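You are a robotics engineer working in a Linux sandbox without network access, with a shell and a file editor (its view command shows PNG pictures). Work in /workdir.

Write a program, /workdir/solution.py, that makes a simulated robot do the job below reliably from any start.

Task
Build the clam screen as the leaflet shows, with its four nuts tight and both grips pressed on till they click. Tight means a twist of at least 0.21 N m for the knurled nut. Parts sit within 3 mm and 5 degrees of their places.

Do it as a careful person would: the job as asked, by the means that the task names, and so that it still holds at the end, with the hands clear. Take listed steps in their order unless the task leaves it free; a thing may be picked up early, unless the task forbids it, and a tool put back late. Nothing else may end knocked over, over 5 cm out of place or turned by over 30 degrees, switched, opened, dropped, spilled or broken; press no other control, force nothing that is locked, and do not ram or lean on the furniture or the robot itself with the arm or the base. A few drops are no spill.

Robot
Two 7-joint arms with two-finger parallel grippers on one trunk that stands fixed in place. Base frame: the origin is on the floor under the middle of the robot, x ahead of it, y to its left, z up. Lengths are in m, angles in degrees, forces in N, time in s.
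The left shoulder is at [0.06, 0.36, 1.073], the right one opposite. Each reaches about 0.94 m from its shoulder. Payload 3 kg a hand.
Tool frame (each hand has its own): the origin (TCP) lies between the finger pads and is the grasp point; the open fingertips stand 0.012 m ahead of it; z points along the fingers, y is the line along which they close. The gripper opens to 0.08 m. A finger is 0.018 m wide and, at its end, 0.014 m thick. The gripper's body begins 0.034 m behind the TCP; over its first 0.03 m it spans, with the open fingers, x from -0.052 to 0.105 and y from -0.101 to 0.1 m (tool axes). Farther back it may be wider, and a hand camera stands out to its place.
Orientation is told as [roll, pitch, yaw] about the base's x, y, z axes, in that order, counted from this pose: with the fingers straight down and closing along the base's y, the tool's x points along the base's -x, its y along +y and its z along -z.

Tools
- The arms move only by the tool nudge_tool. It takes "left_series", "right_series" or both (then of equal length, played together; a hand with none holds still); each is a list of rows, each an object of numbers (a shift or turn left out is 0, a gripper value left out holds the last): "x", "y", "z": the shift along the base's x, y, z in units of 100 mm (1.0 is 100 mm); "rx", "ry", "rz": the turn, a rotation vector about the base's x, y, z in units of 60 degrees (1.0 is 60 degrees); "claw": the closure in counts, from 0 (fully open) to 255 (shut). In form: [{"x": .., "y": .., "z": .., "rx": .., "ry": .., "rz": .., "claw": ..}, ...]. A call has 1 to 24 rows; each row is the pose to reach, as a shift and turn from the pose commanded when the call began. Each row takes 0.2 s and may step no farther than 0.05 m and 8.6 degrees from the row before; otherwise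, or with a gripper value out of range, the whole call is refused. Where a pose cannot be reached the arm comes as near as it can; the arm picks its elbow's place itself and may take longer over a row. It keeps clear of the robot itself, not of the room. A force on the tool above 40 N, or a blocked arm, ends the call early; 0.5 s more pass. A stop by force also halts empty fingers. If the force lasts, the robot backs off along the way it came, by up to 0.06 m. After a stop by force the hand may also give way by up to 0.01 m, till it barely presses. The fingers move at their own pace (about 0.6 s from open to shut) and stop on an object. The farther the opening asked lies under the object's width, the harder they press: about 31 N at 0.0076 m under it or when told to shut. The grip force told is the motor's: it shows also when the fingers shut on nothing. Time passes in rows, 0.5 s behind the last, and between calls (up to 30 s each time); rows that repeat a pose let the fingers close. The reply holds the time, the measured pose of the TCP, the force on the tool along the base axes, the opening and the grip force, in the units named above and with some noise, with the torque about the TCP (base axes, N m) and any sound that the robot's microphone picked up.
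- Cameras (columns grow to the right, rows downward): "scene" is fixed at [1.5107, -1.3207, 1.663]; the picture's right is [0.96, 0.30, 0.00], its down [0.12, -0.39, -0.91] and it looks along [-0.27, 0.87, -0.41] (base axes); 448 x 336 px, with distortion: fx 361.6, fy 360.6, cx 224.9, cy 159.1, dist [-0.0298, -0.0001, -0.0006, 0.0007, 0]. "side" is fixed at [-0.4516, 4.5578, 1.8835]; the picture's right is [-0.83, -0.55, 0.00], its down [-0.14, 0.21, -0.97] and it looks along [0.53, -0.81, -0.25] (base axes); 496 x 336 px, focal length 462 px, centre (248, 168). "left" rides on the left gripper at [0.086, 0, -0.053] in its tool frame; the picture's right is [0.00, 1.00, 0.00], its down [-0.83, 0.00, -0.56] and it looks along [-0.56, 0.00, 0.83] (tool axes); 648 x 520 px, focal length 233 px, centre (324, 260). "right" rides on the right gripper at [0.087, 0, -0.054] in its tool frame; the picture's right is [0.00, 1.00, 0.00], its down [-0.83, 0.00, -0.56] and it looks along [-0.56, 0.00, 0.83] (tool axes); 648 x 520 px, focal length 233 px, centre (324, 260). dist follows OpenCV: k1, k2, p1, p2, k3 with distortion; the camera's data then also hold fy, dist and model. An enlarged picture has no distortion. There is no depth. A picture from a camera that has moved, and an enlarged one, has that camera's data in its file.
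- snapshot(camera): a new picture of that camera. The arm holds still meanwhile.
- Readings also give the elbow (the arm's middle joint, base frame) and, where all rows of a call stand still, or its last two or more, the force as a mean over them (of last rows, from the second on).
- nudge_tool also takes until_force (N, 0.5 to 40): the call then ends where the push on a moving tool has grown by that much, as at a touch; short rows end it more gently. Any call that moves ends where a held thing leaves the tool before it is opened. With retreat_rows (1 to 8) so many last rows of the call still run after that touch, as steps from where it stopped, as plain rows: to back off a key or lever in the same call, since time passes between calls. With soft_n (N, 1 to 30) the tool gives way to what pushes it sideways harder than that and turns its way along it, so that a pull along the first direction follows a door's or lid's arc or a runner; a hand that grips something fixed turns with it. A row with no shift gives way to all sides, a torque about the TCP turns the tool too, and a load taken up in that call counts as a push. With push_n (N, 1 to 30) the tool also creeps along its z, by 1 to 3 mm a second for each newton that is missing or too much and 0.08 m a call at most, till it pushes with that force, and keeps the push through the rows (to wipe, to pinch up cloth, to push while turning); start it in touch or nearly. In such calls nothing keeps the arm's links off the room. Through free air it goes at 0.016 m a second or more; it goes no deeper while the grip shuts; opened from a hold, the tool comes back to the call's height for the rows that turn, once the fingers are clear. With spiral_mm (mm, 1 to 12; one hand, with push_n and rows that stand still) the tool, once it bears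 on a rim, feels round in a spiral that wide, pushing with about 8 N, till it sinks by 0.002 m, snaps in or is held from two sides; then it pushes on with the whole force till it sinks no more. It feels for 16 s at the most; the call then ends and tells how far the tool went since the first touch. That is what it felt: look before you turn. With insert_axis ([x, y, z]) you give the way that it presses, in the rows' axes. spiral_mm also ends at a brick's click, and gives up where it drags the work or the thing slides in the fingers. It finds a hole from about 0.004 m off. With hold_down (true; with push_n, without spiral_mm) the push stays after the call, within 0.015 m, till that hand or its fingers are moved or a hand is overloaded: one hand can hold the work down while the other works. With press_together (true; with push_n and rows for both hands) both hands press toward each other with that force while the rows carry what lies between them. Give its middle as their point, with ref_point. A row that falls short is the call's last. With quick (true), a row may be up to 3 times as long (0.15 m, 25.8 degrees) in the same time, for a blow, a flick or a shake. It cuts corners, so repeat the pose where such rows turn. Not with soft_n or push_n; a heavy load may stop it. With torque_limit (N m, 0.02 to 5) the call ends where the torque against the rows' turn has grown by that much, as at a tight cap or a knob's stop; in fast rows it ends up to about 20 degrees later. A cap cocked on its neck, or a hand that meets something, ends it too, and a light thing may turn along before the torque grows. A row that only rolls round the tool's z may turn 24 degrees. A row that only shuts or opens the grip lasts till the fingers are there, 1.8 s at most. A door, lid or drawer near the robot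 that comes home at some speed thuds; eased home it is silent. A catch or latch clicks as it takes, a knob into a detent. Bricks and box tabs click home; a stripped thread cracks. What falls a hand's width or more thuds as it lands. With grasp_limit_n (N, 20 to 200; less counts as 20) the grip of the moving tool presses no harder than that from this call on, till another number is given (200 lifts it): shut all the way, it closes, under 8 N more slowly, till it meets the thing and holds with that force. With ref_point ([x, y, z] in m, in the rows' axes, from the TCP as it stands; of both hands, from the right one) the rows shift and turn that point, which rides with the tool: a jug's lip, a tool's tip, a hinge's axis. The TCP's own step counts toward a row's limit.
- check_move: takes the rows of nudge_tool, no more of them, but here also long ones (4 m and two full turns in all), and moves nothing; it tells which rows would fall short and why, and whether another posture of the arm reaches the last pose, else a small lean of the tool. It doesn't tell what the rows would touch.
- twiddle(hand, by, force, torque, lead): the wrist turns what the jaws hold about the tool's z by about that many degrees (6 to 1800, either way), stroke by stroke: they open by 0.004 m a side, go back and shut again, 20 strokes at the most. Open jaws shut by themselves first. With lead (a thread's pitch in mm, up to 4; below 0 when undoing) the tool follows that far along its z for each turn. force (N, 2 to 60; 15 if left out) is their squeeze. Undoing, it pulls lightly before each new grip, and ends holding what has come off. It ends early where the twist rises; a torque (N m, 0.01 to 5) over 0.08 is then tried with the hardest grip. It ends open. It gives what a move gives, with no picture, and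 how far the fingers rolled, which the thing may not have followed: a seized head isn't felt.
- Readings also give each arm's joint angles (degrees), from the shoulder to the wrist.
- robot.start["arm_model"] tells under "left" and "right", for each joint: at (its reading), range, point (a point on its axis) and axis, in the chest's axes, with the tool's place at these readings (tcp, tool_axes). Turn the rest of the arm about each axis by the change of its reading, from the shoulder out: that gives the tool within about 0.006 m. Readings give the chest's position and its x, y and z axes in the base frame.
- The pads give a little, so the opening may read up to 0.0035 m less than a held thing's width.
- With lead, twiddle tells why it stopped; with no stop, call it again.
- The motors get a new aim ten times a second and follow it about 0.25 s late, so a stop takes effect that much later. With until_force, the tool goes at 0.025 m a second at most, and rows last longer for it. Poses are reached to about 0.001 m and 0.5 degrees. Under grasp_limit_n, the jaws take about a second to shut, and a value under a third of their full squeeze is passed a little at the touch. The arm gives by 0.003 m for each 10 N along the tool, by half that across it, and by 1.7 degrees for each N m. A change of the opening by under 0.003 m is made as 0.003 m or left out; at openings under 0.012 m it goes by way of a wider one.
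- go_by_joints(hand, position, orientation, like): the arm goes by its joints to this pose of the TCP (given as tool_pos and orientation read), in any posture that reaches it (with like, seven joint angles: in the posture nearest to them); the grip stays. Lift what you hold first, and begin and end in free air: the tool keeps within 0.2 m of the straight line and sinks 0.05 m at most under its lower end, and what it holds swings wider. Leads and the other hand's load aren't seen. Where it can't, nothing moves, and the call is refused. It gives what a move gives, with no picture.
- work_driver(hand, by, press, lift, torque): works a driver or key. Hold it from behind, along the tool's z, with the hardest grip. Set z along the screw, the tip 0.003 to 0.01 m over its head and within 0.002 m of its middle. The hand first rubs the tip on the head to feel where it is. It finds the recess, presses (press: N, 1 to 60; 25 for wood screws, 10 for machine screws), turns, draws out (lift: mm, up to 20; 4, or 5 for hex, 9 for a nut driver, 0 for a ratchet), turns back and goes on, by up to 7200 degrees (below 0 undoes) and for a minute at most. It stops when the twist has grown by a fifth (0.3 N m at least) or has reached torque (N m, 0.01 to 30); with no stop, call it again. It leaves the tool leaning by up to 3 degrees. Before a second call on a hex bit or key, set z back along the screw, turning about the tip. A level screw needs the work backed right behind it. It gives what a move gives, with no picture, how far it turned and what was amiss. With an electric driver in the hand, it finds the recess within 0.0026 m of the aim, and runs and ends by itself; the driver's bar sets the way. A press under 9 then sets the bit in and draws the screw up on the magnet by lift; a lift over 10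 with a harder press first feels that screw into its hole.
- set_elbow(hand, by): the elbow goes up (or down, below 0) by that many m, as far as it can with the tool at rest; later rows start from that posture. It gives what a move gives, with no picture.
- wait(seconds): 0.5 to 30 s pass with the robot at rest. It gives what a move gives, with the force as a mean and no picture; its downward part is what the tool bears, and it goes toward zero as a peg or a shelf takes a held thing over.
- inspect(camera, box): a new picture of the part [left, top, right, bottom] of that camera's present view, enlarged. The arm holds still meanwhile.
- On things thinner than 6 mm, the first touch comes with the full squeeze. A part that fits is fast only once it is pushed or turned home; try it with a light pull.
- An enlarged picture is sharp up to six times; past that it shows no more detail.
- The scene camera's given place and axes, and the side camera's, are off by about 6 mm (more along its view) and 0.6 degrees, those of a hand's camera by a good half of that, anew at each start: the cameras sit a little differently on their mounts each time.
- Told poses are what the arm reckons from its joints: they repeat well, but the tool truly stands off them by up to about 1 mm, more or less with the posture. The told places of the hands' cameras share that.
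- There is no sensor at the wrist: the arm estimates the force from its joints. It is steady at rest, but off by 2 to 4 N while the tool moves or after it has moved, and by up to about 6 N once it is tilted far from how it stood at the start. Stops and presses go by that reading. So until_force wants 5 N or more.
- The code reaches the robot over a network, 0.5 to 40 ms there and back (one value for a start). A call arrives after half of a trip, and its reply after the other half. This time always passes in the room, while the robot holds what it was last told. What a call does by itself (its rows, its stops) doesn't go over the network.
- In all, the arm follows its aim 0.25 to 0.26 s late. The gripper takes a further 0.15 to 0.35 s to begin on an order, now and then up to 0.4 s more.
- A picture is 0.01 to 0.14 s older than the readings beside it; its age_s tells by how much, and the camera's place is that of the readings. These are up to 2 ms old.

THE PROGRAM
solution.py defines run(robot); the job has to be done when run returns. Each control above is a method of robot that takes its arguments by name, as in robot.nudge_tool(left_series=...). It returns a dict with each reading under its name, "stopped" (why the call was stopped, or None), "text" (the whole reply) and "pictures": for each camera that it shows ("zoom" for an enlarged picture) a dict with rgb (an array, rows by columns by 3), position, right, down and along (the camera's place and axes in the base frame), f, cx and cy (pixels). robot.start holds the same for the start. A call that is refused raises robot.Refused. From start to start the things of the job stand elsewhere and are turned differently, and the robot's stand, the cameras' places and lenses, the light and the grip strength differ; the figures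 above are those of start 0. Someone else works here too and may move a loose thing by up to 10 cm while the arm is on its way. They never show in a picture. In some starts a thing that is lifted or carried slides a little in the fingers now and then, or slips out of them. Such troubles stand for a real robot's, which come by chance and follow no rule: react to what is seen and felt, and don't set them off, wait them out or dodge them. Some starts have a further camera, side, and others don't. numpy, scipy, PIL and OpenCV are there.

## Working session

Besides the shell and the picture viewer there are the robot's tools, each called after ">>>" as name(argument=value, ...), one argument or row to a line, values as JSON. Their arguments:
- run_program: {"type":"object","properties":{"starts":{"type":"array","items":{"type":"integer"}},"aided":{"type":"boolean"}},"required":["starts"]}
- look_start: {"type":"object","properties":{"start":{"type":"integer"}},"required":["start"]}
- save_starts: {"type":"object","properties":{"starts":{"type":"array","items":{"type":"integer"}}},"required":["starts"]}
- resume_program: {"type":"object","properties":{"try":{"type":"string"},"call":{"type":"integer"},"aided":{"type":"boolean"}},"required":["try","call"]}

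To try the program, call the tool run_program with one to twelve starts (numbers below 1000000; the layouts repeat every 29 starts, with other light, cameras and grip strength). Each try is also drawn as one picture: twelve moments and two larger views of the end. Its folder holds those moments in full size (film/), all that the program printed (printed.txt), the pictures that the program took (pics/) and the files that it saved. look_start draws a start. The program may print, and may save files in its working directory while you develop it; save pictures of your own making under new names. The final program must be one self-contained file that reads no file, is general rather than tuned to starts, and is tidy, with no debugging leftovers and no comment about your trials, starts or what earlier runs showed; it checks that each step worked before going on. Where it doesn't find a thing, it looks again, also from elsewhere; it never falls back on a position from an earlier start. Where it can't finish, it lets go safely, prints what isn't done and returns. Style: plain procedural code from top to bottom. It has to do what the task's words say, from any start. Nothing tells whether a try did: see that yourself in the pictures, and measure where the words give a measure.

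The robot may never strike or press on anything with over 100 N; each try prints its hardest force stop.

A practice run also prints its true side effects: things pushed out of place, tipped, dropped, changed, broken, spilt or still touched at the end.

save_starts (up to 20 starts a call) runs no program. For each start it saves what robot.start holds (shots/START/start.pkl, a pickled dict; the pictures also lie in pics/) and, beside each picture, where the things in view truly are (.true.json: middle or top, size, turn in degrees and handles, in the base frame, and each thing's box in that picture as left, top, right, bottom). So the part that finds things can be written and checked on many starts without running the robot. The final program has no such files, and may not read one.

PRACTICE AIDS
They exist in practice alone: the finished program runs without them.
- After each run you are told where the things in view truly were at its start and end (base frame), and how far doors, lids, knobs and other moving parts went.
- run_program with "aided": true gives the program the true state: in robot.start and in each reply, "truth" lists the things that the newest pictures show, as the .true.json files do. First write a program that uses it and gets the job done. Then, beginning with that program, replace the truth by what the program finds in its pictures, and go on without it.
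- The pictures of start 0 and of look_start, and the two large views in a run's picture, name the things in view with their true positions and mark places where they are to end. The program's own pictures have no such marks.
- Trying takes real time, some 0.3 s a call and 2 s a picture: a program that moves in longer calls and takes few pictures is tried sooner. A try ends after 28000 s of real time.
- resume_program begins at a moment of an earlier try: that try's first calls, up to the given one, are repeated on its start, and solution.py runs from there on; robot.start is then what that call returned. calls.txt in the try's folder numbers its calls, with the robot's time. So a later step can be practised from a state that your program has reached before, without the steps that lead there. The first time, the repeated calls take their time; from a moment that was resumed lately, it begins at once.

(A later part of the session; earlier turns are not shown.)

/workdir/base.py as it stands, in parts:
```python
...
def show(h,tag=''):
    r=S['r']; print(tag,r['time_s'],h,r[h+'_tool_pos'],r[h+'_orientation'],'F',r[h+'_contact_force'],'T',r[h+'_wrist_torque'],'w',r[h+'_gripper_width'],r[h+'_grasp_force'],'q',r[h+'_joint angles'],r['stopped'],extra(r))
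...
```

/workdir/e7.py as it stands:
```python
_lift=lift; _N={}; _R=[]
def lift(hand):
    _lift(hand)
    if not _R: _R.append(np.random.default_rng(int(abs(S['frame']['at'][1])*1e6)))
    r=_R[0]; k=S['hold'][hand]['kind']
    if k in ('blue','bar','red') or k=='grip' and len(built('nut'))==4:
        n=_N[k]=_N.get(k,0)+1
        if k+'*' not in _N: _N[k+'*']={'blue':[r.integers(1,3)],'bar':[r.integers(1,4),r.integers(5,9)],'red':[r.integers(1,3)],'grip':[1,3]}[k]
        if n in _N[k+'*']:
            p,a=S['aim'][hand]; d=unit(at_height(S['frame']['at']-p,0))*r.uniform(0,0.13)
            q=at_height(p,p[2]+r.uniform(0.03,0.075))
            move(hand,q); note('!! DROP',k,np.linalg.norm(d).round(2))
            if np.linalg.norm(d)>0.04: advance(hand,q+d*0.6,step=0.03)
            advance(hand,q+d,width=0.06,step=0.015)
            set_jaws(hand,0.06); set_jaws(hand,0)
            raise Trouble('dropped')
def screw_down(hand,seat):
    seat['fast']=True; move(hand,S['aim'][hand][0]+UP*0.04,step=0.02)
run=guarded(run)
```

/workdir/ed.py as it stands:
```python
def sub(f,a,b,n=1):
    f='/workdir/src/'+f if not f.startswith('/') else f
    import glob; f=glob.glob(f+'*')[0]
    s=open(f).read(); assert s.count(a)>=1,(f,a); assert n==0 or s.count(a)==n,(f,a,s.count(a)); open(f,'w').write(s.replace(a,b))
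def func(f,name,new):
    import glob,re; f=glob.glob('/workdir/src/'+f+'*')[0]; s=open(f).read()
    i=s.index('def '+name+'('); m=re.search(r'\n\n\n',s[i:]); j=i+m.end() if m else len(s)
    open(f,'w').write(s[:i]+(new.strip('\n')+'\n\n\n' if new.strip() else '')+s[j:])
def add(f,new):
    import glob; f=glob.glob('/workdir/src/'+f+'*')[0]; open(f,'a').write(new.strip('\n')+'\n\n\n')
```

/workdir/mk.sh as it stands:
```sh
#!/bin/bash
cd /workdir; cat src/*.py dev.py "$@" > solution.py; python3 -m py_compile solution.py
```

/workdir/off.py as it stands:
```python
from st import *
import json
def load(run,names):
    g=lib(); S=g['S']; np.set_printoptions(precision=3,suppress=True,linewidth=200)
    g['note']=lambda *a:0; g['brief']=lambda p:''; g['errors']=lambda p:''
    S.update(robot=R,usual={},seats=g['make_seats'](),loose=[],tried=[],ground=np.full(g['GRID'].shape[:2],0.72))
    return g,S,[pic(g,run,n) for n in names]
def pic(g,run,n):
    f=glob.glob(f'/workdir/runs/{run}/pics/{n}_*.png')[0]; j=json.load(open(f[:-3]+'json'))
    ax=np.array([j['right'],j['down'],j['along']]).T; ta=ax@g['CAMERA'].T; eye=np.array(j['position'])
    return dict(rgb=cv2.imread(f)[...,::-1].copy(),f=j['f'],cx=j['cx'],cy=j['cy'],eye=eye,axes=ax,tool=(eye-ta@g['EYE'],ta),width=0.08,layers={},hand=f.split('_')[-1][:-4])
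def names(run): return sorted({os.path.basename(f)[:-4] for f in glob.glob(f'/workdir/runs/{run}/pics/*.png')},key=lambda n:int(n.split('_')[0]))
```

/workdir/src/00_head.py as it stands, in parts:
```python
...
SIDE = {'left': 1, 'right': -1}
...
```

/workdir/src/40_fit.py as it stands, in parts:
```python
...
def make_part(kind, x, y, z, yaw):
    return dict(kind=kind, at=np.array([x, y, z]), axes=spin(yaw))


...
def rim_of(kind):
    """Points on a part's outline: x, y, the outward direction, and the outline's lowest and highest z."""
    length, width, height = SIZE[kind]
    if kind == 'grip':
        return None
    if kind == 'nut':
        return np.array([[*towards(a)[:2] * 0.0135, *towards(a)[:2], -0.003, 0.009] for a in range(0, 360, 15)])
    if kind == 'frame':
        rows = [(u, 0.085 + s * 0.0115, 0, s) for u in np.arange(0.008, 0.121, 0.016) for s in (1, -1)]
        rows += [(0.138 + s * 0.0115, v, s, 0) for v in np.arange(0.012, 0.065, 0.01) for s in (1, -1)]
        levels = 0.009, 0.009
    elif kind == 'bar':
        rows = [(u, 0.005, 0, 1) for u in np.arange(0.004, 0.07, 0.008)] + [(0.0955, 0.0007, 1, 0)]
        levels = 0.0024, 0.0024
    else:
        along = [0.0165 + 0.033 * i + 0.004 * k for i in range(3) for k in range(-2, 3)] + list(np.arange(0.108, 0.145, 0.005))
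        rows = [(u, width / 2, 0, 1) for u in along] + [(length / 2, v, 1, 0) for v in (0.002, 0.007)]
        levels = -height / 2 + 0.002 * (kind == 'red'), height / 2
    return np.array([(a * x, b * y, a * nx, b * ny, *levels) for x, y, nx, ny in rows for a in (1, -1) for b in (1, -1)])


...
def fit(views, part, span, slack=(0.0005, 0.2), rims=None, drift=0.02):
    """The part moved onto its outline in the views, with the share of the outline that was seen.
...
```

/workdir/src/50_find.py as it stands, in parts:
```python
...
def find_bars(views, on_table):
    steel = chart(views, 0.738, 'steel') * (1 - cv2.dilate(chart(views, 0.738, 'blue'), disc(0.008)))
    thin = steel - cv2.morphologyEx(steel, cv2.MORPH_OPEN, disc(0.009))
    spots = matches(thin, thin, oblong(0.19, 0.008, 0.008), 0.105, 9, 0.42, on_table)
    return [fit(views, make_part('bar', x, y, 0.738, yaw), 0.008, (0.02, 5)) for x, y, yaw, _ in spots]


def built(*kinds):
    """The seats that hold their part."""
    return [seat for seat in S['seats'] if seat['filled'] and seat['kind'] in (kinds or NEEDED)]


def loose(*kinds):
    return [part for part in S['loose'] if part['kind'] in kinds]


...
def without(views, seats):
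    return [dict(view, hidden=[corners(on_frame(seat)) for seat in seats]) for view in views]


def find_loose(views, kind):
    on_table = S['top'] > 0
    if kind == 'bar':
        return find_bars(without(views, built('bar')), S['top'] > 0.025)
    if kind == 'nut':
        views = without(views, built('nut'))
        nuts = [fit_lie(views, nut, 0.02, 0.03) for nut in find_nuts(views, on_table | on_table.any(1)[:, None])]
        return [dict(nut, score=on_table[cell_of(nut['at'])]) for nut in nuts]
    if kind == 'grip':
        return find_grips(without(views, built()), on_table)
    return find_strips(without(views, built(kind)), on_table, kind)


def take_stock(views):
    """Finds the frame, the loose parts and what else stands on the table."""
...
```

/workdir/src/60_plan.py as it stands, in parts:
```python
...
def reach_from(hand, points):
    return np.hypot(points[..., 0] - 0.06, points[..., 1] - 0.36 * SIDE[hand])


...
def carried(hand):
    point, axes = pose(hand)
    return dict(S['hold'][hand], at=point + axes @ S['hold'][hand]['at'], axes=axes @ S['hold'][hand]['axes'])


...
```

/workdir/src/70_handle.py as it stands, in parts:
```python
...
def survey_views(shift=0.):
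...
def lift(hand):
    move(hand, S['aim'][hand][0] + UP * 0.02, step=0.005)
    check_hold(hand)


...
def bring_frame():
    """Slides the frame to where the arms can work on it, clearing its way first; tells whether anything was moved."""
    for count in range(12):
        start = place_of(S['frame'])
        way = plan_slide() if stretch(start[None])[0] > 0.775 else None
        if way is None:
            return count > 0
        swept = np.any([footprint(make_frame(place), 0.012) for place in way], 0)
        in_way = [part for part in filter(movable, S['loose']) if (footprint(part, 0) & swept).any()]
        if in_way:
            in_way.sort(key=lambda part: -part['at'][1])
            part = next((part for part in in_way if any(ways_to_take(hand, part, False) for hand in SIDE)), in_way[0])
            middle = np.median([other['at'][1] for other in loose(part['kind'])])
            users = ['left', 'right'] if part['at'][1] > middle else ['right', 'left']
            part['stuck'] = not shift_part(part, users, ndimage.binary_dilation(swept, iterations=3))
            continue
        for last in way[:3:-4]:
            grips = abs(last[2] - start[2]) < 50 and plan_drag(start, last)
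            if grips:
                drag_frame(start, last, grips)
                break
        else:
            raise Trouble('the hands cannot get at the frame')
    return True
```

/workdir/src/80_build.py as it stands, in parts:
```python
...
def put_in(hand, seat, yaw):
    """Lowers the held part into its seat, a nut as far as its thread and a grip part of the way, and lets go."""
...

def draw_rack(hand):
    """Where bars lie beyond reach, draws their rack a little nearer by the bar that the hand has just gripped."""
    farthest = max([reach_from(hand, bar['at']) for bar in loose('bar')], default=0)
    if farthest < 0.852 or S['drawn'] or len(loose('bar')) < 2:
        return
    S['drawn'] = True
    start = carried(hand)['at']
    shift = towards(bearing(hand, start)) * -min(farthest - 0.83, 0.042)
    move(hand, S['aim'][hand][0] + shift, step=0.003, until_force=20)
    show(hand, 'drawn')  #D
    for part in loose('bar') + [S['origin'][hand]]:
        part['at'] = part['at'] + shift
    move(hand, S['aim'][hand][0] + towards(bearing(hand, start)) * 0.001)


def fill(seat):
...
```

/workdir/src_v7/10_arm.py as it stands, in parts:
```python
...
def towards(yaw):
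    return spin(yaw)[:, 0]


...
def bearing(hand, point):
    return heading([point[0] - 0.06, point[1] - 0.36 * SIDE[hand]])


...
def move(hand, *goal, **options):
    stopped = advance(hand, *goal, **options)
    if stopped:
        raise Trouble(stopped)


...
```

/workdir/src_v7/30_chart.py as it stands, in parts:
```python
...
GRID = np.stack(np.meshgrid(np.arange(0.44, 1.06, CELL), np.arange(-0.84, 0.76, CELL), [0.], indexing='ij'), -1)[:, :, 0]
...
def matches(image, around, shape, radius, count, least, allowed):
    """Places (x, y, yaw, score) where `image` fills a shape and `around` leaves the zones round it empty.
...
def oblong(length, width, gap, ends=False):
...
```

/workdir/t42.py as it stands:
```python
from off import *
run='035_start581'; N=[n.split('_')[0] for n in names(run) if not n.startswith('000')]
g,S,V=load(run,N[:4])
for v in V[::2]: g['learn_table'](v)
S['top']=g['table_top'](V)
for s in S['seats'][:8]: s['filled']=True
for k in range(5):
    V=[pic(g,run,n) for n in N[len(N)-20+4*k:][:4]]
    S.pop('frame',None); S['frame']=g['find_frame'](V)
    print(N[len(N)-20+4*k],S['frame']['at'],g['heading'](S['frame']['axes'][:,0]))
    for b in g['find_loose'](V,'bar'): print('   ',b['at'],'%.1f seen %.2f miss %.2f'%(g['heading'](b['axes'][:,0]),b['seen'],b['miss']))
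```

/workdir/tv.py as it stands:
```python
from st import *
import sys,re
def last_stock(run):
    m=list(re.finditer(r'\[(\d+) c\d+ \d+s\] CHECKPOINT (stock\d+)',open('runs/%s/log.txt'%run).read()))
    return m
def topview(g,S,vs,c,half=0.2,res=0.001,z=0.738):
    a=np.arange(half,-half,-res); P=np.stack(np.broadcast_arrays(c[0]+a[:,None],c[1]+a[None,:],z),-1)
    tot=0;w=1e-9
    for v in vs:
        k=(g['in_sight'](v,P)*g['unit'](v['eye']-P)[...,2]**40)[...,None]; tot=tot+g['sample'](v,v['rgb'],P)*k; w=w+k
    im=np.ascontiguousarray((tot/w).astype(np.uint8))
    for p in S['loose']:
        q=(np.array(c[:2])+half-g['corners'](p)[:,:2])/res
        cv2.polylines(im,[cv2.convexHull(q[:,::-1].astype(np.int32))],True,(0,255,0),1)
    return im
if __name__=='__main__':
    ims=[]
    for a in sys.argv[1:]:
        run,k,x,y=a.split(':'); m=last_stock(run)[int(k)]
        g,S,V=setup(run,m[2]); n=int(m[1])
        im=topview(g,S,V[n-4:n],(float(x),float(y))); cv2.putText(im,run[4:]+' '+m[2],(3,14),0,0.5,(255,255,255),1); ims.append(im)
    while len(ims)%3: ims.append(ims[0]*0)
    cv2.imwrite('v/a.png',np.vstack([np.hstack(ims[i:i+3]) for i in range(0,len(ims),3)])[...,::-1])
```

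View /workdir/v/a.png

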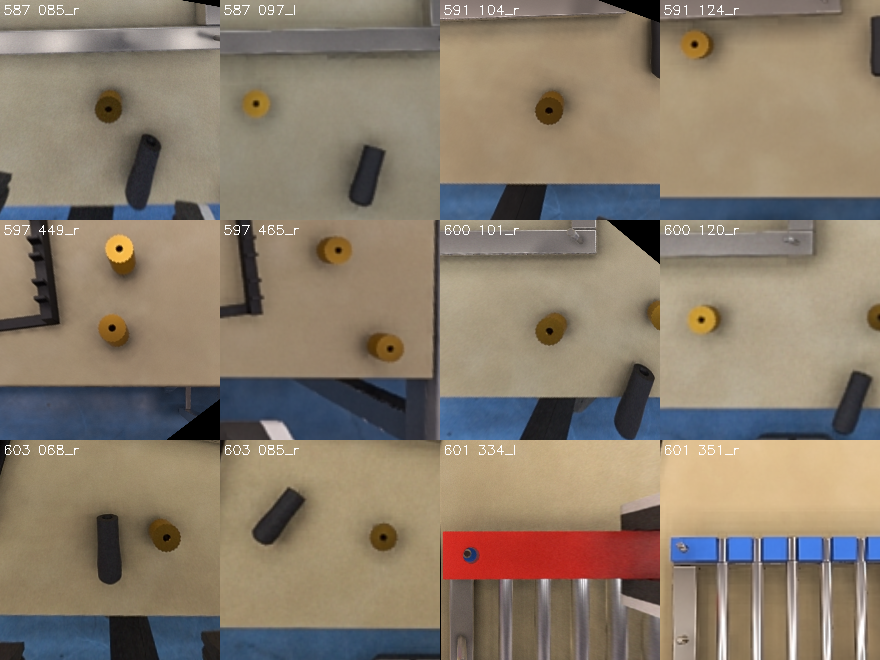

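```bash
cd /workdir; python3 - <<'E'
from ed import *
sub('50',"""    spots = matches(thin, thin, oblong(0.19, 0.008, 0.008), 0.105, 9, 0.42, on_table)
    return [fit(views, make_part('bar', x, y, 0.738, yaw), 0.008, (0.02, 5)) for x, y, yaw, _ in spots]""",
"""    inland = on_table & (ndimage.minimum_filter(S['top'], (1, 15)) > 0.013)
    spots = matches(thin, thin, oblong(0.19, 0.008, 0.008), 0.105, 9, 0.42, inland)
    return [dict(fit(views, make_part('bar', x, y, 0.738, yaw), 0.008, (0.02, 5)), score=score) for x, y, yaw, score in spots]""")
sub('50',"""    on_table = S['top'] > 0
    if kind == 'bar':
        return find_bars(without(views, built('bar')), S['top'] > 0.025)
""","""    on_table = S['top'] > 0
    if kind == 'bar':
        return find_bars(without(views, built('bar')), on_table & (np.min([reach_from(hand, GRID) for hand in SIDE], 0) < 0.92))
""")
func('80','draw_rack','''
def draw_rack(hand):
    """Where bars lie beyond reach, draws their rack a little nearer by the bar just gripped; tells whether it did."""
    start = carried(hand)['at']
    others = [reach_from(hand, bar['at']) for bar in loose('bar') if np.linalg.norm(bar['at'] - start) < 0.3]
    if len(others) < 2 or max(others) < 0.852 or S['drawn']:
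        return False
    S['drawn'] = True
    shift = towards(bearing(hand, start)) * -min(max(others) - 0.83, 0.042)
    move(hand, S['aim'][hand][0] + shift, step=0.003, until_force=20)
    show(hand, 'drawn')  #D
    S['origin'][hand] = carried(hand)
    move(hand, S['aim'][hand][0] + towards(bearing(hand, start)) * 0.001)
    return True
''')
sub('80',"""            if kind == 'bar':
                draw_rack(hand)
            lift(hand)
            put_in(hand, seat, goal['yaw'])
""","""            drawn = kind == 'bar' and draw_rack(hand)
            lift(hand)
            put_in(hand, seat, goal['yaw'])
            if drawn:
                take_stock(survey_views())
""")
E
python3 t42.py; grep -l drawn runs/0[23]*/log.txt | tr '\n' ' '
```

```text
334 [ 0.671 -0.011  0.735] 91.67893042374514
    [ 0.586 -0.386  0.739] 93.6 seen 0.76 miss 1.38
347 [ 0.671 -0.011  0.734] 91.61935460693618
    [ 0.586 -0.386  0.74 ] 93.7 seen 0.84 miss 1.16
360 [ 0.67  -0.011  0.734] 91.41475536514584
    [ 0.587 -0.387  0.742] 92.5 seen 0.91 miss 1.20
373 [ 0.67  -0.011  0.733] 91.51801353399725
    [ 0.587 -0.385  0.741] 94.0 seen 0.70 miss 1.38
386 [ 0.671 -0.011  0.734] 91.68303882235348
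    [ 0.587 -0.386  0.739] 93.6 seen 0.77 miss 1.29
runs/022_start4/log.txt runs/022_start8/log.txt runs/025_start14/log.txt runs/028_start27/log.txt runs/031_start188/log.txt runs/031_start265/log.txt runs/031_start95/log.txt runs/034_start95/log.txt 
```

```bash
cd /workdir; sed -i "s/'bar':\[r.integers(1,4),r.integers(5,9)\]/'bar':[r.integers(1,8)]/" e7.py; ./mk.sh e7.py
```

```text
(no output)
```

>>> run_program(
  starts=[581,1,11,18,20,21,23,604,605,606],
  aided=true,
)

```text
start 581: the program ran to its end; ended at 568 s after 261 calls; force stops 0; side effects: none; picture: runs/036_start581/film.png
truly, at the start (base frame, m): screen frame middle [0.854, -0.04, 0.749], turned -83.0 degrees; notched strip middle [0.806, 0.174, 0.74], turned -1.0 degrees; clamp strip middle [0.807, 0.228, 0.736], turned -1.0 degrees; notched strip middle [0.808, 0.282, 0.74], turned -1.0 degrees; clamp strip middle [0.835, 0.38, 0.732], turned -20.0 degrees; screen bar middle [0.632, -0.388, 0.738], turned 3.0 degrees; screen bar middle [0.675, -0.385, 0.738], turned 3.0 degrees; screen bar middle [0.718, -0.383, 0.738], turned 3.0 degrees; screen bar middle [0.761, -0.38, 0.738], turned 3.0 degrees; screen bar middle [0.804, -0.378, 0.738], turned 3.0 degrees; screen bar middle [0.846, -0.375, 0.738], turned 3.0 degrees; screen bar middle [0.891, -0.373, 0.738], turned -177.0 degrees; hand grip middle [0.607, 0.135, 0.732], turned -70.0 degrees; hand grip middle [0.686, -0.182, 0.732], turned 87.0 degrees; knurled nut middle [0.696, -0.053, 0.729], turned -97.0 degrees; knurled nut middle [0.623, -0.204, 0.729], turned -129.0 degrees
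truly, at the end (base frame, m): screen frame middle [0.675, -0.01, 0.749], turned -88.0 degrees; notched strip middle [0.806, 0.172, 0.74], turned -1.0 degrees; clamp strip middle [0.807, 0.228, 0.736], turned -1.0 degrees; notched strip middle [0.791, 0.196, 0.743], turned 0.0 degrees; clamp strip middle [0.835, 0.38, 0.732], turned -20.0 degrees; screen bar middle [0.632, -0.388, 0.738], turned 3.0 degrees; screen bar middle [0.675, -0.385, 0.738], turned 3.0 degrees; screen bar middle [0.718, -0.383, 0.738], turned 3.0 degrees; screen bar middle [0.761, -0.38, 0.738], turned 3.0 degrees; screen bar middle [0.804, -0.378, 0.738], turned 3.0 degrees; screen bar middle [0.846, -0.375, 0.738], turned 3.0 degrees; screen bar middle [0.891, -0.373, 0.738], turned -177.0 degrees; hand grip middle [0.762, 0.486, 0.732], turned -70.0 degrees; hand grip middle [0.742, -0.539, 0.732], turned 64.0 degrees; knurled nut middle [0.654, -0.531, 0.729], turned -113.0 degrees; knurled nut middle [0.623, -0.204, 0.729], turned -129.0 degrees
Not in place or not fast: notched strip, notched strip, bar,

start 1: the program ran to its end; ended at 1208 s after 648 calls; force stops 0; side effects: none; picture: runs/036_start1/film.png
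truly, at the start (base frame, m): screen frame middle [0.854, -0.04, 0.749], turned -83.0 degrees; notched strip middle [0.806, 0.174, 0.74], turned -1.0 degrees; clamp strip middle [0.807, 0.228, 0.736], turned -1.0 degrees; notched strip middle [0.808, 0.282, 0.74], turned -1.0 degrees; clamp strip middle [0.835, 0.38, 0.732], turned -20.0 degrees; screen bar middle [0.632, -0.388, 0.738], turned 3.0 degrees; screen bar middle [0.675, -0.385, 0.738], turned 3.0 degrees; screen bar middle [0.718, -0.383, 0.738], turned 3.0 degrees; screen bar middle [0.761, -0.38, 0.738], turned 3.0 degrees; screen bar middle [0.804, -0.378, 0.738], turned 3.0 degrees; screen bar middle [0.846, -0.375, 0.738], turned 3.0 degrees; screen bar middle [0.891, -0.373, 0.738], turned -177.0 degrees; hand grip middle [0.607, 0.135, 0.732], turned -70.0 degrees; hand grip middle [0.686, -0.182, 0.732], turned 87.0 degrees; knurled nut middle [0.696, -0.053, 0.729], turned -97.0 degrees; knurled nut middle [0.623, -0.204, 0.729], turned -129.0 degrees
truly, at the end (base frame, m): screen frame middle [0.671, -0.011, 0.749], turned -91.0 degrees; notched strip middle [0.586, -0.01, 0.748], turned 89.0 degrees; clamp strip middle [0.585, -0.009, 0.76], turned 89.0 degrees; notched strip middle [0.756, -0.012, 0.748], turned -91.0 degrees; clamp strip middle [0.756, -0.012, 0.76], turned -91.0 degrees; screen bar middle [0.671, -0.044, 0.752], turned -91.0 degrees; screen bar middle [0.669, -0.11, 0.752], turned -91.0 degrees; screen bar middle [0.67, -0.077, 0.752], turned 89.0 degrees; screen bar middle [0.672, -0.011, 0.752], turned 89.0 degrees; screen bar middle [0.672, 0.022, 0.752], turned -91.0 degrees; screen bar middle [0.673, 0.055, 0.752], turned 89.0 degrees; screen bar middle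 [0.674, 0.088, 0.752], turned 89.0 degrees; hand grip middle [0.673, 0.127, 0.77], turned 47.0 degrees; hand grip middle [0.668, -0.149, 0.77], turned -78.0 degrees; knurled nut middle [0.583, -0.145, 0.78], turned 69.0 degrees; knurled nut middle [0.753, -0.147, 0.78], turned 60.0 degrees
The screen is built.

start 11: the program ran to its end; ended at 1579 s after 819 calls; force stops 0; side effects: none; picture: runs/036_start11/film.png
truly, at the start (base frame, m): screen frame middle [0.8, -0.116, 0.749], turned -88.0 degrees; notched strip middle [0.739, 0.088, 0.74], turned -3.0 degrees; clamp strip middle [0.742, 0.142, 0.736], turned -3.0 degrees; notched strip middle [0.745, 0.196, 0.74], turned -3.0 degrees; clamp strip middle [0.769, 0.321, 0.731], turned -33.0 degrees; screen bar middle [0.605, -0.472, 0.738], turned -1.0 degrees; screen bar middle [0.648, -0.472, 0.738], turned -1.0 degrees; screen bar middle [0.691, -0.473, 0.738], turned -1.0 degrees; screen bar middle [0.734, -0.473, 0.738], turned -1.0 degrees; screen bar middle [0.777, -0.473, 0.738], turned -1.0 degrees; screen bar middle [0.82, -0.474, 0.738], turned -1.0 degrees; screen bar middle [0.864, -0.474, 0.738], turned 179.0 degrees; hand grip middle [0.557, 0.012, 0.732], turned -45.0 degrees; hand grip middle [0.676, -0.311, 0.732], turned 2.0 degrees; knurled nut middle [0.614, -0.196, 0.729], turned 118.0 degrees; knurled nut middle [0.607, -0.12, 0.729], turned -53.0 degrees
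truly, at the end (base frame, m): screen frame middle [0.652, -0.071, 0.749], turned -85.0 degrees; notched strip middle [0.566, -0.078, 0.748], turned -85.0 degrees; clamp strip middle [0.566, -0.078, 0.76], turned -85.0 degrees; notched strip middle [0.736, -0.064, 0.748], turned -85.0 degrees; clamp strip middle [0.736, -0.064, 0.76], turned -85.0 degrees; screen bar middle [0.658, -0.137, 0.752], turned -85.0 degrees; screen bar middle [0.66, -0.169, 0.752], turned -85.0 degrees; screen bar middle [0.654, -0.104, 0.752], turned -85.0 degrees; screen bar middle [0.651, -0.071, 0.752], turned 95.0 degrees; screen bar middle [0.647, -0.038, 0.752], turned 95.0 degrees; screen bar middle [0.646, -0.006, 0.752], turned 95.0 degrees; screen bar middle [0.643, 0.028, 0.752], turned 95.0 degrees; hand grip middle [0.64, 0.066, 0.77], turned 105.0 degrees; hand grip middle [0.663, -0.209, 0.77], turned 128.0 degrees; knurled nut middle [0.748, -0.199, 0.78], turned -25.0 degrees; knurled nut middle [0.725, 0.07, 0.78], turned -88.0 degrees
The screen is built.

start 18: the program ran to its end; ended at 2129 s after 1079 calls; force stops 0; side effects: none; picture: runs/036_start18/film.png
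truly, at the start (base frame, m): screen frame middle [0.794, -0.07, 0.749], turned -100.0 degrees; notched strip middle [0.714, 0.17, 0.74], turned 3.0 degrees; clamp strip middle [0.712, 0.224, 0.736], turned 3.0 degrees; notched strip middle [0.727, 0.404, 0.728], turned 3.0 degrees; clamp strip middle [0.707, 0.332, 0.736], turned 3.0 degrees; screen bar middle [0.566, -0.381, 0.738], turned -1.0 degrees; screen bar middle [0.609, -0.382, 0.738], turned -1.0 degrees; screen bar middle [0.652, -0.382, 0.738], turned -1.0 degrees; screen bar middle [0.695, -0.383, 0.738], turned -1.0 degrees; screen bar middle [0.738, -0.384, 0.738], turned -1.0 degrees; screen bar middle [0.781, -0.384, 0.738], turned -1.0 degrees; screen bar middle [0.825, -0.385, 0.738], turned 179.0 degrees; hand grip middle [0.625, -0.227, 0.732], turned -176.0 degrees; hand grip middle [0.544, -0.027, 0.732], turned 162.0 degrees; knurled nut middle [0.581, 0.042, 0.729], turned 75.0 degrees; knurled nut middle [0.608, -0.128, 0.729], turned -102.0 degrees
truly, at the end (base frame, m): screen frame middle [0.645, -0.029, 0.749], turned -90.0 degrees; notched strip middle [0.559, -0.03, 0.748], turned 90.0 degrees; clamp strip middle [0.713, 0.204, 0.736], turned 2.0 degrees; notched strip middle [0.73, -0.028, 0.748], turned -90.0 degrees; clamp strip middle [0.73, -0.028, 0.761], turned -90.0 degrees; screen bar middle [0.646, -0.03, 0.756], turned -103.0 degrees; screen bar middle [0.647, -0.128, 0.756], turned -103.0 degrees; screen bar middle [0.647, -0.095, 0.756], turned 95.0 degrees; screen bar middle [0.646, -0.062, 0.756], turned 105.0 degrees; screen bar middle [0.646, 0.004, 0.756], turned -103.0 degrees; screen bar middle [0.644, 0.037, 0.756], turned -103.0 degrees; screen bar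 middle [0.645, 0.07, 0.756], turned 104.0 degrees; hand grip middle [0.625, -0.227, 0.732], turned -176.0 degrees; hand grip middle [0.755, 0.485, 0.732], turned 91.0 degrees; knurled nut middle [0.612, 0.46, 0.729], turned 40.0 degrees; knurled nut middle [0.601, -0.527, 0.729], turned 16.0 degrees
Not in place or not fast: clamp strip, nut, nut, nut, nut, g

start 20: the program ran to its end; ended at 1171 s after 650 calls; force stops 1, the hardest at 48 N; side effects: none; picture: runs/036_start20/film.png
truly, at the start (base frame, m): screen frame middle [0.772, -0.068, 0.749], turned -89.0 degrees; notched strip middle [0.812, 0.165, 0.74], turned 5.0 degrees; clamp strip middle [0.807, 0.219, 0.736], turned 5.0 degrees; notched strip middle [0.802, 0.273, 0.74], turned 5.0 degrees; clamp strip middle [0.771, 0.384, 0.731], turned -26.0 degrees; screen bar middle [0.583, -0.473, 0.738], turned 7.0 degrees; screen bar middle [0.626, -0.468, 0.738], turned 7.0 degrees; screen bar middle [0.669, -0.462, 0.738], turned 7.0 degrees; screen bar middle [0.711, -0.457, 0.738], turned 7.0 degrees; screen bar middle [0.754, -0.452, 0.738], turned 7.0 degrees; screen bar middle [0.797, -0.446, 0.738], turned 7.0 degrees; screen bar middle [0.841, -0.441, 0.738], turned -173.0 degrees; hand grip middle [0.58, 0.163, 0.732], turned 25.0 degrees; hand grip middle [0.53, -0.257, 0.732], turned -19.0 degrees; knurled nut middle [0.603, -0.174, 0.729], turned -91.0 degrees; knurled nut middle [0.566, -0.025, 0.729], turned -16.0 degrees
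truly, at the end (base frame, m): screen frame middle [0.606, -0.122, 0.749], turned -85.0 degrees; notched strip middle [0.521, -0.129, 0.748], turned 95.0 degrees; clamp strip middle [0.521, -0.129, 0.76], turned -85.0 degrees; notched strip middle [0.691, -0.114, 0.748], turned -85.0 degrees; clamp strip middle [0.691, -0.115, 0.76], turned -86.0 degrees; screen bar middle [0.607, -0.122, 0.752], turned -85.0 degrees; screen bar middle [0.614, -0.22, 0.752], turned -85.0 degrees; screen bar middle [0.612, -0.187, 0.752], turned -85.0 degrees; screen bar middle [0.608, -0.155, 0.752], turned 95.0 degrees; screen bar middle [0.603, -0.089, 0.752], turned 95.0 degrees; screen bar middle [0.599, -0.023, 0.752], turned -85.0 degrees; screen bar middle [0.6, -0.056, 0.752], turned 95.0 degrees; hand grip middle [0.595, 0.016, 0.77], turned 108.0 degrees; hand grip middle [0.617, -0.26, 0.77], turned 139.0 degrees; knurled nut middle [0.532, -0.263, 0.78], turned 114.0 degrees; knurled nut middle [0.68, 0.019, 0.78], turned -19.0 degrees
The screen is built.

start 21: the program ran to its end; ended at 476 s after 205 calls; force stops 0; side effects: none; picture: runs/036_start21/film.png
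truly, at the start (base frame, m): screen frame middle [0.77, -0.05, 0.749], turned -90.0 degrees; notched strip middle [0.762, 0.168, 0.74], turned -12.0 degrees; clamp strip middle [0.773, 0.221, 0.736], turned -12.0 degrees; notched strip middle [0.785, 0.274, 0.74], turned -12.0 degrees; clamp strip middle [0.684, 0.419, 0.724], turned 5.0 degrees; screen bar middle [0.637, -0.394, 0.738], turned 2.0 degrees; screen bar middle [0.68, -0.393, 0.738], turned 2.0 degrees; screen bar middle [0.723, -0.392, 0.738], turned 2.0 degrees; screen bar middle [0.766, -0.39, 0.738], turned 2.0 degrees; screen bar middle [0.809, -0.389, 0.738], turned 2.0 degrees; screen bar middle [0.852, -0.388, 0.738], turned 2.0 degrees; screen bar middle [0.896, -0.386, 0.738], turned -178.0 degrees; hand grip middle [0.584, 0.031, 0.732], turned 5.0 degrees; hand grip middle [0.827, -0.251, 0.732], turned -14.0 degrees; knurled nut middle [0.573, 0.194, 0.729], turned -178.0 degrees; knurled nut middle [0.552, 0.083, 0.729], turned -96.0 degrees
truly, at the end (base frame, m): screen frame middle [0.64, -0.03, 0.749], turned -90.0 degrees; notched strip middle [0.726, -0.031, 0.748], turned 90.0 degrees; clamp strip middle [0.773, 0.221, 0.736], turned -12.0 degrees; notched strip middle [0.781, 0.262, 0.74], turned -12.0 degrees; clamp strip middle [0.684, 0.419, 0.724], turned 5.0 degrees; screen bar middle [0.637, -0.394, 0.738], turned 2.0 degrees; screen bar middle [0.68, -0.393, 0.738], turned 2.0 degrees; screen bar middle [0.723, -0.392, 0.738], turned 2.0 degrees; screen bar middle [0.766, -0.39, 0.738], turned 2.0 degrees; screen bar middle [0.809, -0.389, 0.738], turned 2.0 degrees; screen bar middle [0.852, -0.388, 0.738], turned 2.0 degrees; screen bar middle [0.896, -0.386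, 0.738], turned -178.0 degrees; hand grip middle [0.701, 0.497, 0.732], turned 44.0 degrees; hand grip middle [0.827, -0.251, 0.732], turned -14.0 degrees; knurled nut middle [0.573, 0.194, 0.729], turned -178.0 degrees; knurled nut middle [0.606, 0.35, 0.729], turned -52.0 degrees
Not in place or not fast: notched strip, bar, bar, bar, bar,

start 23: the program ran to its end; ended at 1374 s after 728 calls; force stops 0; side effects: none; picture: runs/036_start23/film.png
truly, at the start (base frame, m): screen frame middle [0.806, -0.03, 0.749], turned -101.0 degrees; notched strip middle [0.746, 0.217, 0.74], turned -16.0 degrees; clamp strip middle [0.761, 0.269, 0.736], turned -16.0 degrees; notched strip middle [0.775, 0.321, 0.74], turned -16.0 degrees; clamp strip middle [0.748, 0.434, 0.727], turned 146.0 degrees; screen bar middle [0.631, -0.364, 0.738], turned -1.0 degrees; screen bar middle [0.674, -0.364, 0.738], turned -1.0 degrees; screen bar middle [0.717, -0.365, 0.738], turned -1.0 degrees; screen bar middle [0.76, -0.366, 0.738], turned -1.0 degrees; screen bar middle [0.803, -0.366, 0.738], turned -1.0 degrees; screen bar middle [0.846, -0.367, 0.738], turned -1.0 degrees; screen bar middle [0.89, -0.368, 0.738], turned 179.0 degrees; hand grip middle [0.629, 0.133, 0.732], turned -5.0 degrees; hand grip middle [0.603, 0.103, 0.732], turned 3.0 degrees; knurled nut middle [0.616, 0.047, 0.729], turned 22.0 degrees; knurled nut middle [0.613, -0.091, 0.729], turned 176.0 degrees
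truly, at the end (base frame, m): screen frame middle [0.65, 0.018, 0.749], turned -98.0 degrees; notched strip middle [0.735, 0.006, 0.748], turned 82.0 degrees; clamp strip middle [0.565, 0.031, 0.76], turned 82.0 degrees; notched strip middle [0.566, 0.03, 0.748], turned -98.0 degrees; clamp strip middle [0.734, 0.005, 0.761], turned 82.0 degrees; screen bar middle [0.642, -0.047, 0.752], turned -98.0 degrees; screen bar middle [0.636, -0.08, 0.752], turned -98.0 degrees; screen bar middle [0.645, -0.015, 0.752], turned 82.0 degrees; screen bar middle [0.651, 0.018, 0.752], turned 82.0 degrees; screen bar middle [0.654, 0.051, 0.752], turned 82.0 degrees; screen bar middle [0.66, 0.083, 0.752], turned -98.0 degrees; screen bar middle [0.665, 0.116, 0.752], turned -98.0 degrees; hand grip middle [0.67, 0.155, 0.77], turned 80.0 degrees; hand grip middle [0.971, -0.763, 0.732], turned 162.0 degrees; knurled nut middle [0.586, 0.164, 0.78], turned -14.0 degrees; knurled nut middle [0.546, -0.103, 0.78], turned 173.0 degrees
Not in place or not fast: grip.

start 604: the program ran to its end; ended at 1594 s after 822 calls; force stops 0; side effects: none; picture: runs/036_start604/film.png
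truly, at the start (base frame, m): screen frame middle [0.779, -0.139, 0.749], turned -88.0 degrees; notched strip middle [0.771, 0.11, 0.74], turned 4.0 degrees; clamp strip middle [0.768, 0.164, 0.736], turned 4.0 degrees; notched strip middle [0.764, 0.218, 0.74], turned 4.0 degrees; clamp strip middle [0.779, 0.342, 0.732], turned 150.0 degrees; screen bar middle [0.614, -0.412, 0.738], turned 1.0 degrees; screen bar middle [0.657, -0.412, 0.738], turned 1.0 degrees; screen bar middle [0.7, -0.411, 0.738], turned 1.0 degrees; screen bar middle [0.743, -0.41, 0.738], turned 1.0 degrees; screen bar middle [0.786, -0.409, 0.738], turned 1.0 degrees; screen bar middle [0.829, -0.409, 0.738], turned 1.0 degrees; screen bar middle [0.873, -0.408, 0.738], turned -179.0 degrees; hand grip middle [0.557, -0.179, 0.732], turned -20.0 degrees; hand grip middle [0.599, -0.036, 0.732], turned 176.0 degrees; knurled nut middle [0.636, -0.108, 0.729], turned 41.0 degrees; knurled nut middle [0.56, 0.118, 0.729], turned -140.0 degrees
truly, at the end (base frame, m): screen frame middle [0.622, -0.08, 0.749], turned -91.0 degrees; notched strip middle [0.538, -0.08, 0.748], turned -91.0 degrees; clamp strip middle [0.708, -0.081, 0.76], turned 89.0 degrees; notched strip middle [0.708, -0.082, 0.748], turned -91.0 degrees; clamp strip middle [0.538, -0.08, 0.76], turned 89.0 degrees; screen bar middle [0.621, -0.179, 0.752], turned -91.0 degrees; screen bar middle [0.622, -0.147, 0.752], turned -91.0 degrees; screen bar middle [0.622, -0.113, 0.752], turned -91.0 degrees; screen bar middle [0.622, -0.081, 0.752], turned 89.0 degrees; screen bar middle [0.624, -0.048, 0.752], turned -91.0 degrees; screen bar middle [0.624, -0.015, 0.752], turned 89.0 degrees; screen bar middle [0.623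, 0.018, 0.752], turned -91.0 degrees; hand grip middle [0.755, -0.781, 0.732], turned -54.0 degrees; hand grip middle [0.624, 0.058, 0.77], turned 25.0 degrees; knurled nut middle [0.536, -0.214, 0.78], turned 9.0 degrees; knurled nut middle [0.709, 0.054, 0.78], turned -167.0 degrees
Not in place or not fast: grip.

start 605: the program ran to its end; ended at 1528 s after 795 calls; force stops 0; side effects: none; picture: runs/036_start605/film.png
truly, at the start (base frame, m): screen frame middle [0.809, -0.054, 0.749], turned -75.0 degrees; notched strip middle [0.778, 0.192, 0.738], turned 3.0 degrees; clamp strip middle [0.806, 0.411, 0.724], turned 174.0 degrees; notched strip middle [0.688, 0.271, 0.74], turned -179.0 degrees; clamp strip middle [0.714, 0.32, 0.736], turned -4.0 degrees; screen bar middle [0.577, -0.417, 0.738], turned 6.0 degrees; screen bar middle [0.62, -0.413, 0.738], turned 6.0 degrees; screen bar middle [0.663, -0.408, 0.738], turned 6.0 degrees; screen bar middle [0.705, -0.404, 0.738], turned 6.0 degrees; screen bar middle [0.748, -0.4, 0.738], turned 6.0 degrees; screen bar middle [0.791, -0.395, 0.738], turned 6.0 degrees; screen bar middle [0.835, -0.39, 0.738], turned -174.0 degrees; hand grip middle [0.583, -0.212, 0.732], turned -163.0 degrees; hand grip middle [0.622, -0.021, 0.732], turned -129.0 degrees; knurled nut middle [0.63, 0.045, 0.729], turned -100.0 degrees; knurled nut middle [0.552, -0.08, 0.729], turned -140.0 degrees
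truly, at the end (base frame, m): screen frame middle [0.652, -0.051, 0.749], turned -80.0 degrees; notched strip middle [0.736, -0.037, 0.748], turned 100.0 degrees; clamp strip middle [0.567, -0.066, 0.76], turned 100.0 degrees; notched strip middle [0.567, -0.066, 0.748], turned 100.0 degrees; clamp strip middle [0.736, -0.037, 0.76], turned -80.0 degrees; screen bar middle [0.663, -0.116, 0.752], turned 100.0 degrees; screen bar middle [0.668, -0.149, 0.752], turned -80.0 degrees; screen bar middle [0.657, -0.084, 0.752], turned 100.0 degrees; screen bar middle [0.65, -0.052, 0.752], turned -80.0 degrees; screen bar middle [0.645, -0.019, 0.752], turned -80.0 degrees; screen bar middle [0.641, 0.014, 0.752], turned 100.0 degrees; screen bar middle [0.635, 0.046, 0.752], turned 100.0 degrees; hand grip middle [0.746, -0.457, 0.749], turned 94.0 degrees; hand grip middle [0.628, 0.085, 0.77], turned 100.0 degrees; knurled nut middle [0.712, 0.096, 0.78], turned -49.0 degrees; knurled nut middle [0.545, 0.067, 0.78], turned 51.0 degrees
Not in place or not fast: grip.

start 606: the program ran to its end; ended at 1273 s after 684 calls; force stops 0; side effects: none; picture: runs/036_start606/film.png
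truly, at the start (base frame, m): screen frame middle [0.787, -0.111, 0.749], turned -83.0 degrees; notched strip middle [0.746, 0.174, 0.74], turned -18.0 degrees; clamp strip middle [0.763, 0.225, 0.736], turned -18.0 degrees; notched strip middle [0.779, 0.277, 0.74], turned -18.0 degrees; clamp strip middle [0.796, 0.328, 0.736], turned -18.0 degrees; screen bar middle [0.626, -0.426, 0.738], turned -8.0 degrees; screen bar middle [0.668, -0.432, 0.738], turned -8.0 degrees; screen bar middle [0.711, -0.437, 0.738], turned -8.0 degrees; screen bar middle [0.753, -0.443, 0.738], turned -8.0 degrees; screen bar middle [0.796, -0.449, 0.738], turned -8.0 degrees; screen bar middle [0.839, -0.454, 0.738], turned -8.0 degrees; screen bar middle [0.883, -0.46, 0.738], turned 172.0 degrees; hand grip middle [0.628, -0.034, 0.732], turned 105.0 degrees; hand grip middle [0.607, -0.172, 0.732], turned 179.0 degrees; knurled nut middle [0.621, -0.107, 0.729], turned -51.0 degrees; knurled nut middle [0.569, 0.139, 0.729], turned 2.0 degrees
truly, at the end (base frame, m): screen frame middle [0.647, -0.05, 0.749], turned -84.0 degrees; notched strip middle [0.732, -0.041, 0.748], turned -84.0 degrees; clamp strip middle [0.732, -0.041, 0.76], turned -84.0 degrees; notched strip middle [0.563, -0.059, 0.748], turned -84.0 degrees; clamp strip middle [0.563, -0.06, 0.76], turned -84.0 degrees; screen bar middle [0.655, -0.116, 0.752], turned -84.0 degrees; screen bar middle [0.658, -0.148, 0.752], turned -84.0 degrees; screen bar middle [0.651, -0.083, 0.752], turned -84.0 degrees; screen bar middle [0.648, -0.05, 0.752], turned -84.0 degrees; screen bar middle [0.644, -0.017, 0.752], turned -84.0 degrees; screen bar middle [0.64, 0.015, 0.752], turned 96.0 degrees; screen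 bar middle [0.637, 0.048, 0.752], turned -84.0 degrees; hand grip middle [0.632, 0.087, 0.77], turned 84.0 degrees; hand grip middle [0.662, -0.187, 0.77], turned -83.0 degrees; knurled nut middle [0.548, 0.075, 0.78], turned -37.0 degrees; knurled nut middle [0.717, 0.094, 0.78], turned -82.0 degrees
The screen is built.
```

```bash
cd /workdir; python3 lg.py 036 2600 | sed 's/ lift < fill < build//g; s/<<dropped@\([0-9]*\) c[0-9]*>>/D@\1/g; s/the hands cannot get at/NOGET/g; s/ fill < build//g; s/ c[0-9]*>>/>>/g' | cut -c1-1500
```

```text
1 |sh@17 |sh@19 |sh@21 |sh@23 |sh@25 |DRAG |Lbl@31 !blue 0.07! D@34 |Lbl@38  |Lbl@44  |Rba@50  |Rba@55  |Rba@60 !bar 0.04! D@62 |sh@66 |Rba@69  |Rba@74  |Rba@79  |Rba@84  |Rba@89  |Lre@94 !red 0.08! D@97 |Lre@101  |Lre@107  |Lnu@113 5.6 |Rnu@117 5.9 |Lnu@121 5.8 |Rnu@125 6.4 |Lgr@129 !grip 0.1! D@131 |Lgr@135 7.8 t-1.8 !heard: snap! p-2.9 |Rgr@141 !grip 0.05! D@143 |Rgr@147 7.3 t0.6 !heard: snap! p-0.7 END 1208s
11 |sh@17 |sh@19 |sh@21 |sh@23 |DRAG |Lbl@29 !blue 0.1! D@32 |Lbl@36 40.2 <<the frame is not where it was seen sight_fra@43>> ! 16 (left hand): the held thing left t! |sh@47 |DRAG |Rbl@53 <<a notched strip is not where it was seen tak@56>> |Rbl@60  |Lbl@66  |Rba@72  |Rba@77  |DRAG |Rba@86  |Rba@91  |Rba@96  |Rba@101 !bar 0.04! D@103 |Rba@107  |Rba@112  |Lre@117 !red 0.09! D@120 |Lre@124  |Lre@130  |Lnu@136 6.1 |Rnu@140 6.0 |sh@144 |Lnu@146 5.8 |sh@150 |Rnu@152 6.4 |Lgr@156 !grip 0.09! D@158 |Lgr@162 8.2 t-0.2 !heard: snap! p-1.6 |sh@168 !grip 0.12! <<dropped lift < shift_part < <genexpr> < fill@170>> <<NOGET a grip@174>> |sh@178 |Lgr@180 |sh@182 |Rgr@184 8.3 t0.0 !heard: snap! p-1.4 END 1579s
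18 |sh@18 |sh@20 |sh@22 |sh@24 <<the fingers do not hold the nut check_hold <@26>> |sh@30 |sh@32 |DRAG |Lbl@38  |Lbl@44 !blue 0.11! D@47 |Lbl@51 8.5 8.6 8.6 <<a notched strip does not go into its seat pu@60>> |Rbl@64  |Rba@70 3.9 |Rba@75 !bar 0.04! D@77 |Rba@81 5.5 5.2 5.3 <<a bar does not go into its seat put_in < fil@89>> |Rba@93 3.0 |Rba@98 4.7 4.8 4.7 <<a bar does not go into its seat put_in < fil@106>> |Rba@110 4.2 |Rba@115 5.1 5.1 4.9 <<a bar does not go into its seat put_in < fil@123>> |Rba@127 4.4 |Rba@132 5.6 5.5 5.3 <<a bar does not go into its seat put_in < fil@140>> |Rba@144 4.1 |Rba@149 4.1 |Rba@154 5.0 5.2 5.1 <<a bar does not go into its seat put_in < fil@162>> |Rba@166 3.4 |Lre@171  |Lre@177 !red 0.03! D@180 |Lre@184 8.2 8.4 8.1 <<a clamp strip does not go into its seat put_@193>> |Lre@197 9.1 8.8 9.2 <<a clamp strip does not go into its seat put_@206>> |Lre@210 7.0 6.9 7.3 <<a clamp strip does not go into its seat put_@219>> |Lre@223 8.4 9.0 8.2 <<a clamp strip does not go into its seat put_@232>> |Rre@236 8.1 8.1 8.3 <<a clamp strip does not go into its seat put_@245>> END 2129s
20 |sh@18 |sh@20 |sh@22 |sh@24 |DRAG |Lbl@30  |Lbl@36 !blue 0.06! D@39 |Lbl@43  |Rba@49  |Rba@54  |Rba@59  |Rba@64  |Rba@69 |Rba@71 |Rba@73  |Rba@78  |Rba@83 !bar 0.07! D@85 |Rba@89 4.1 |Lre@94 !red 0.11! D@97 |Lre@101  |Lre@107  |Lnu@113 5.7 |Rnu@117 6.2 |Lnu@121 6.1 |Rnu@125 6.2 |sh@129 !grip 0.07! <<dropped lift < shift_part < <genexpr> < fill@131>> |Lgr@135 8.0 t0.3 !heard: snap! p-0.8 |sh@141 !grip 0.1! <<dropped lift < shift_part < <genexpr> < fill@143>> |sh@147 |Rgr@149 7.9 t-0.2 !heard: snap! p-1.3 END 1171s
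21 |sh@17 |sh@19 |sh@21 |DRAG |Lbl@27 !blue 0.01! D@30 |Lbl@34  <<NOGET a notched strip fill@40>> <<NOGET a notched strip fill@44>> <<NOGET a notched strip fill@48>> <<NOGET a notched strip fill@52>> <<NOGET a notched strip fill@56>> <<NOGET a notched strip fill@60>> END 476s
23 |sh@17 |sh@19 |sh@21 |sh@23 |DRAG |Lbl@29 !blue 0.08! D@32 |UP@36 |Lbl@40  |Lbl@46  |Rba@52  |Rba@57  |Rba@62  |Rba@67  |Rba@72 !bar 0.09! D@74 |Rba@78 <<the fingers do not get round the bar take < @80>> |Rba@84 <<the fingers do not get round the bar take < @86>> |Rba@90  |Rba@95  |Rba@100  |Lre@105  |Lre@111 !red 0.03! D@114 |Lre@118  |Lnu@124 5.2 |Rnu@128 6.5 |Rnu@132 <<the fingers do not hold the nut check_hold <@134>> |Rnu@138 6.5 |Rnu@142 5.5 |Lgr@146 !grip 0.04! D@148 |Lgr@152 7.8 t-0.0 !heard: snap! p-1.1 |Rgr@158 !grip 0.11! D@160 <<NOGET a grip@164>> <<NOGET a grip@168>> <<NOGET a grip@172>> |sh@176 <<a grip is not where it was seen take < shift@178>> |sh@182 <<a grip is not where it was seen take < shift@184>> END 1374s
581 |sh@17 |sh@19 |sh@21 |sh@23 |sh@25 |DRAG |Lbl@31 !blue 0.11! D@34 |Lbl@38 <<the fingers do not get round the notched str@41>> |Lbl@45 <<the fingers do not hold the notched strip ch@48>> |Lbl@52 <<the fingers do not get round the notched str@55>> |Lbl@59 <<the fingers do not get round the notched str@62>> |Lbl@66 <<the fingers do not hold the notched strip ch@69>> END 568s
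604 |sh@17 |sh@19 |sh@21 |sh@23 |DRAG |Lbl@29  |Lbl@35 !blue 0.11! D@38 |sh@42 |Lbl@45  |Rba@51  |Rba@56  |Rba@61  |Rba@66 !bar 0.1! D@68 |Rba@72 <<the fingers do not get round the bar take < @74>> |Rba@78  |Rba@83  |Rba@88  |Rba@93  |Lre@98 ! 6 (left hand): the held thing left th! <<stopped in row 6 (left hand): the held thing@101>> |sh@105 |Lre@108  |Lre@114 !red 0.03! D@117 |sh@121 |Lre@124  |Rnu@130 |sh@132 |Rnu@135 |sh@137 |Rnu@140 |sh@142 |Rnu@145 |sh@147 |sh@150 <<the work does not advance build@153>> |Lnu@157 ! 3 (left hand): the held thing left th! <<stopped in row 3 (left hand): the held thing@159>> |Lnu@163 6.1 |Rnu@167 5.7 |Rnu@171 5.8 <<a nut is not in sight@175>> |Lnu@179 5.5 |Rgr@183 !grip 0.02! D@185 |Lgr@189 7.9 t0.1 !heard: snap! p-1.1 |Rgr@195 !grip 0.13! D@197 <<NOGET a grip@201>> <<NOGET a grip@205>> <<NOGET a grip@209>> <<NOGET a grip@213>> <<NOGET a grip@217>> END 1594s
605 |sh@17 |sh@19 |sh@21 |sh@23 |sh@25 |sh@27 |DRAG |Lbl@33 !blue 0.13! D@36 |Lbl@40 ! 10 (left hand): the held thing left t! <<stopped in row 10 (left hand): the held thin@43>> |Lbl@47  <<a notched strip is not in sight@53>> |UP@57 |Lbl@59 |UP@62 |Lbl@64 |UP@67 |Lbl@69 |UP@72 |Rbl@76  |Rba@82  |Rba@87  |Rba@92  |Rba@97  |Rba@102  |Rba@107  |Rba@112 !bar 0.05! D@114 |Rba@118  |Lre@123 !red 0.03! D@126 |Lre@130  |Lre@136  |Lnu@142 6.2 |Rnu@146 5.4 |Lnu@150 6.1 |Rnu@154 6.0 |Rgr@158 !grip 0.04! D@160 |Lgr@164 8.0 t-0.2 !heard: snap! p-1.3 |Rgr@170 !grip 0.09! D@172 |Rgr@176 <<a grip is not where it was seen take < fill @178>> |Rgr@182 <<a grip is not where it was seen take < fill @184>> |sh@188 <<the fingers do not hold the grip check_hold @190>> |sh@194 <<a grip is not where it was seen take < shift@196>> |Rgr@200 <<a grip is not where it was seen take < fill @202>> END 1528s
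606 |sh@18 |sh@20 |sh@22 <<the fingers do not hold the nut check_hold <@24>> |sh@28 |sh@30 |sh@32 |DRAG |Lbl@38 !blue 0.03! !heard: thud! D@41 |Lbl@45  |Lbl@51  |Rba@57  |Rba@62  |Rba@67  |Rba@72  |Rba@77  |Rba@82  |Rba@87 !bar 0.1! D@89 |Rba@93 <<the fingers do not hold the bar check_hold <@95>> |Rba@99 3.4 |Lre@104  |Lre@110 !red 0.1! D@113 |Lre@117  |Lnu@123 5.2 |Rnu@127 6.1 |Rnu@131 5.9 |Lnu@135 5.9 |Rgr@139 !grip 0.01! !heard: thud! D@141 |Lgr@145 8.5 t0.3 !heard: snap! p-1.1 |Rgr@151 !grip 0.04! D@153 |Rgr@157 8.2 t-0.3 !heard: snap! p-1.7 END 1273s
```

```bash
cd /workdir; ls runs/036_*/views.pkl | wc -l; python3 tv.py 036_start18:2:0.72:0.25 036_start581:1:0.78:0.22 036_start21:2:0.76:0.25 036_start604:-1:0.72:-0.62 036_start605:-1:0.72:-0.45 036_start605:3:0.74:0.15
```

```text
10
```

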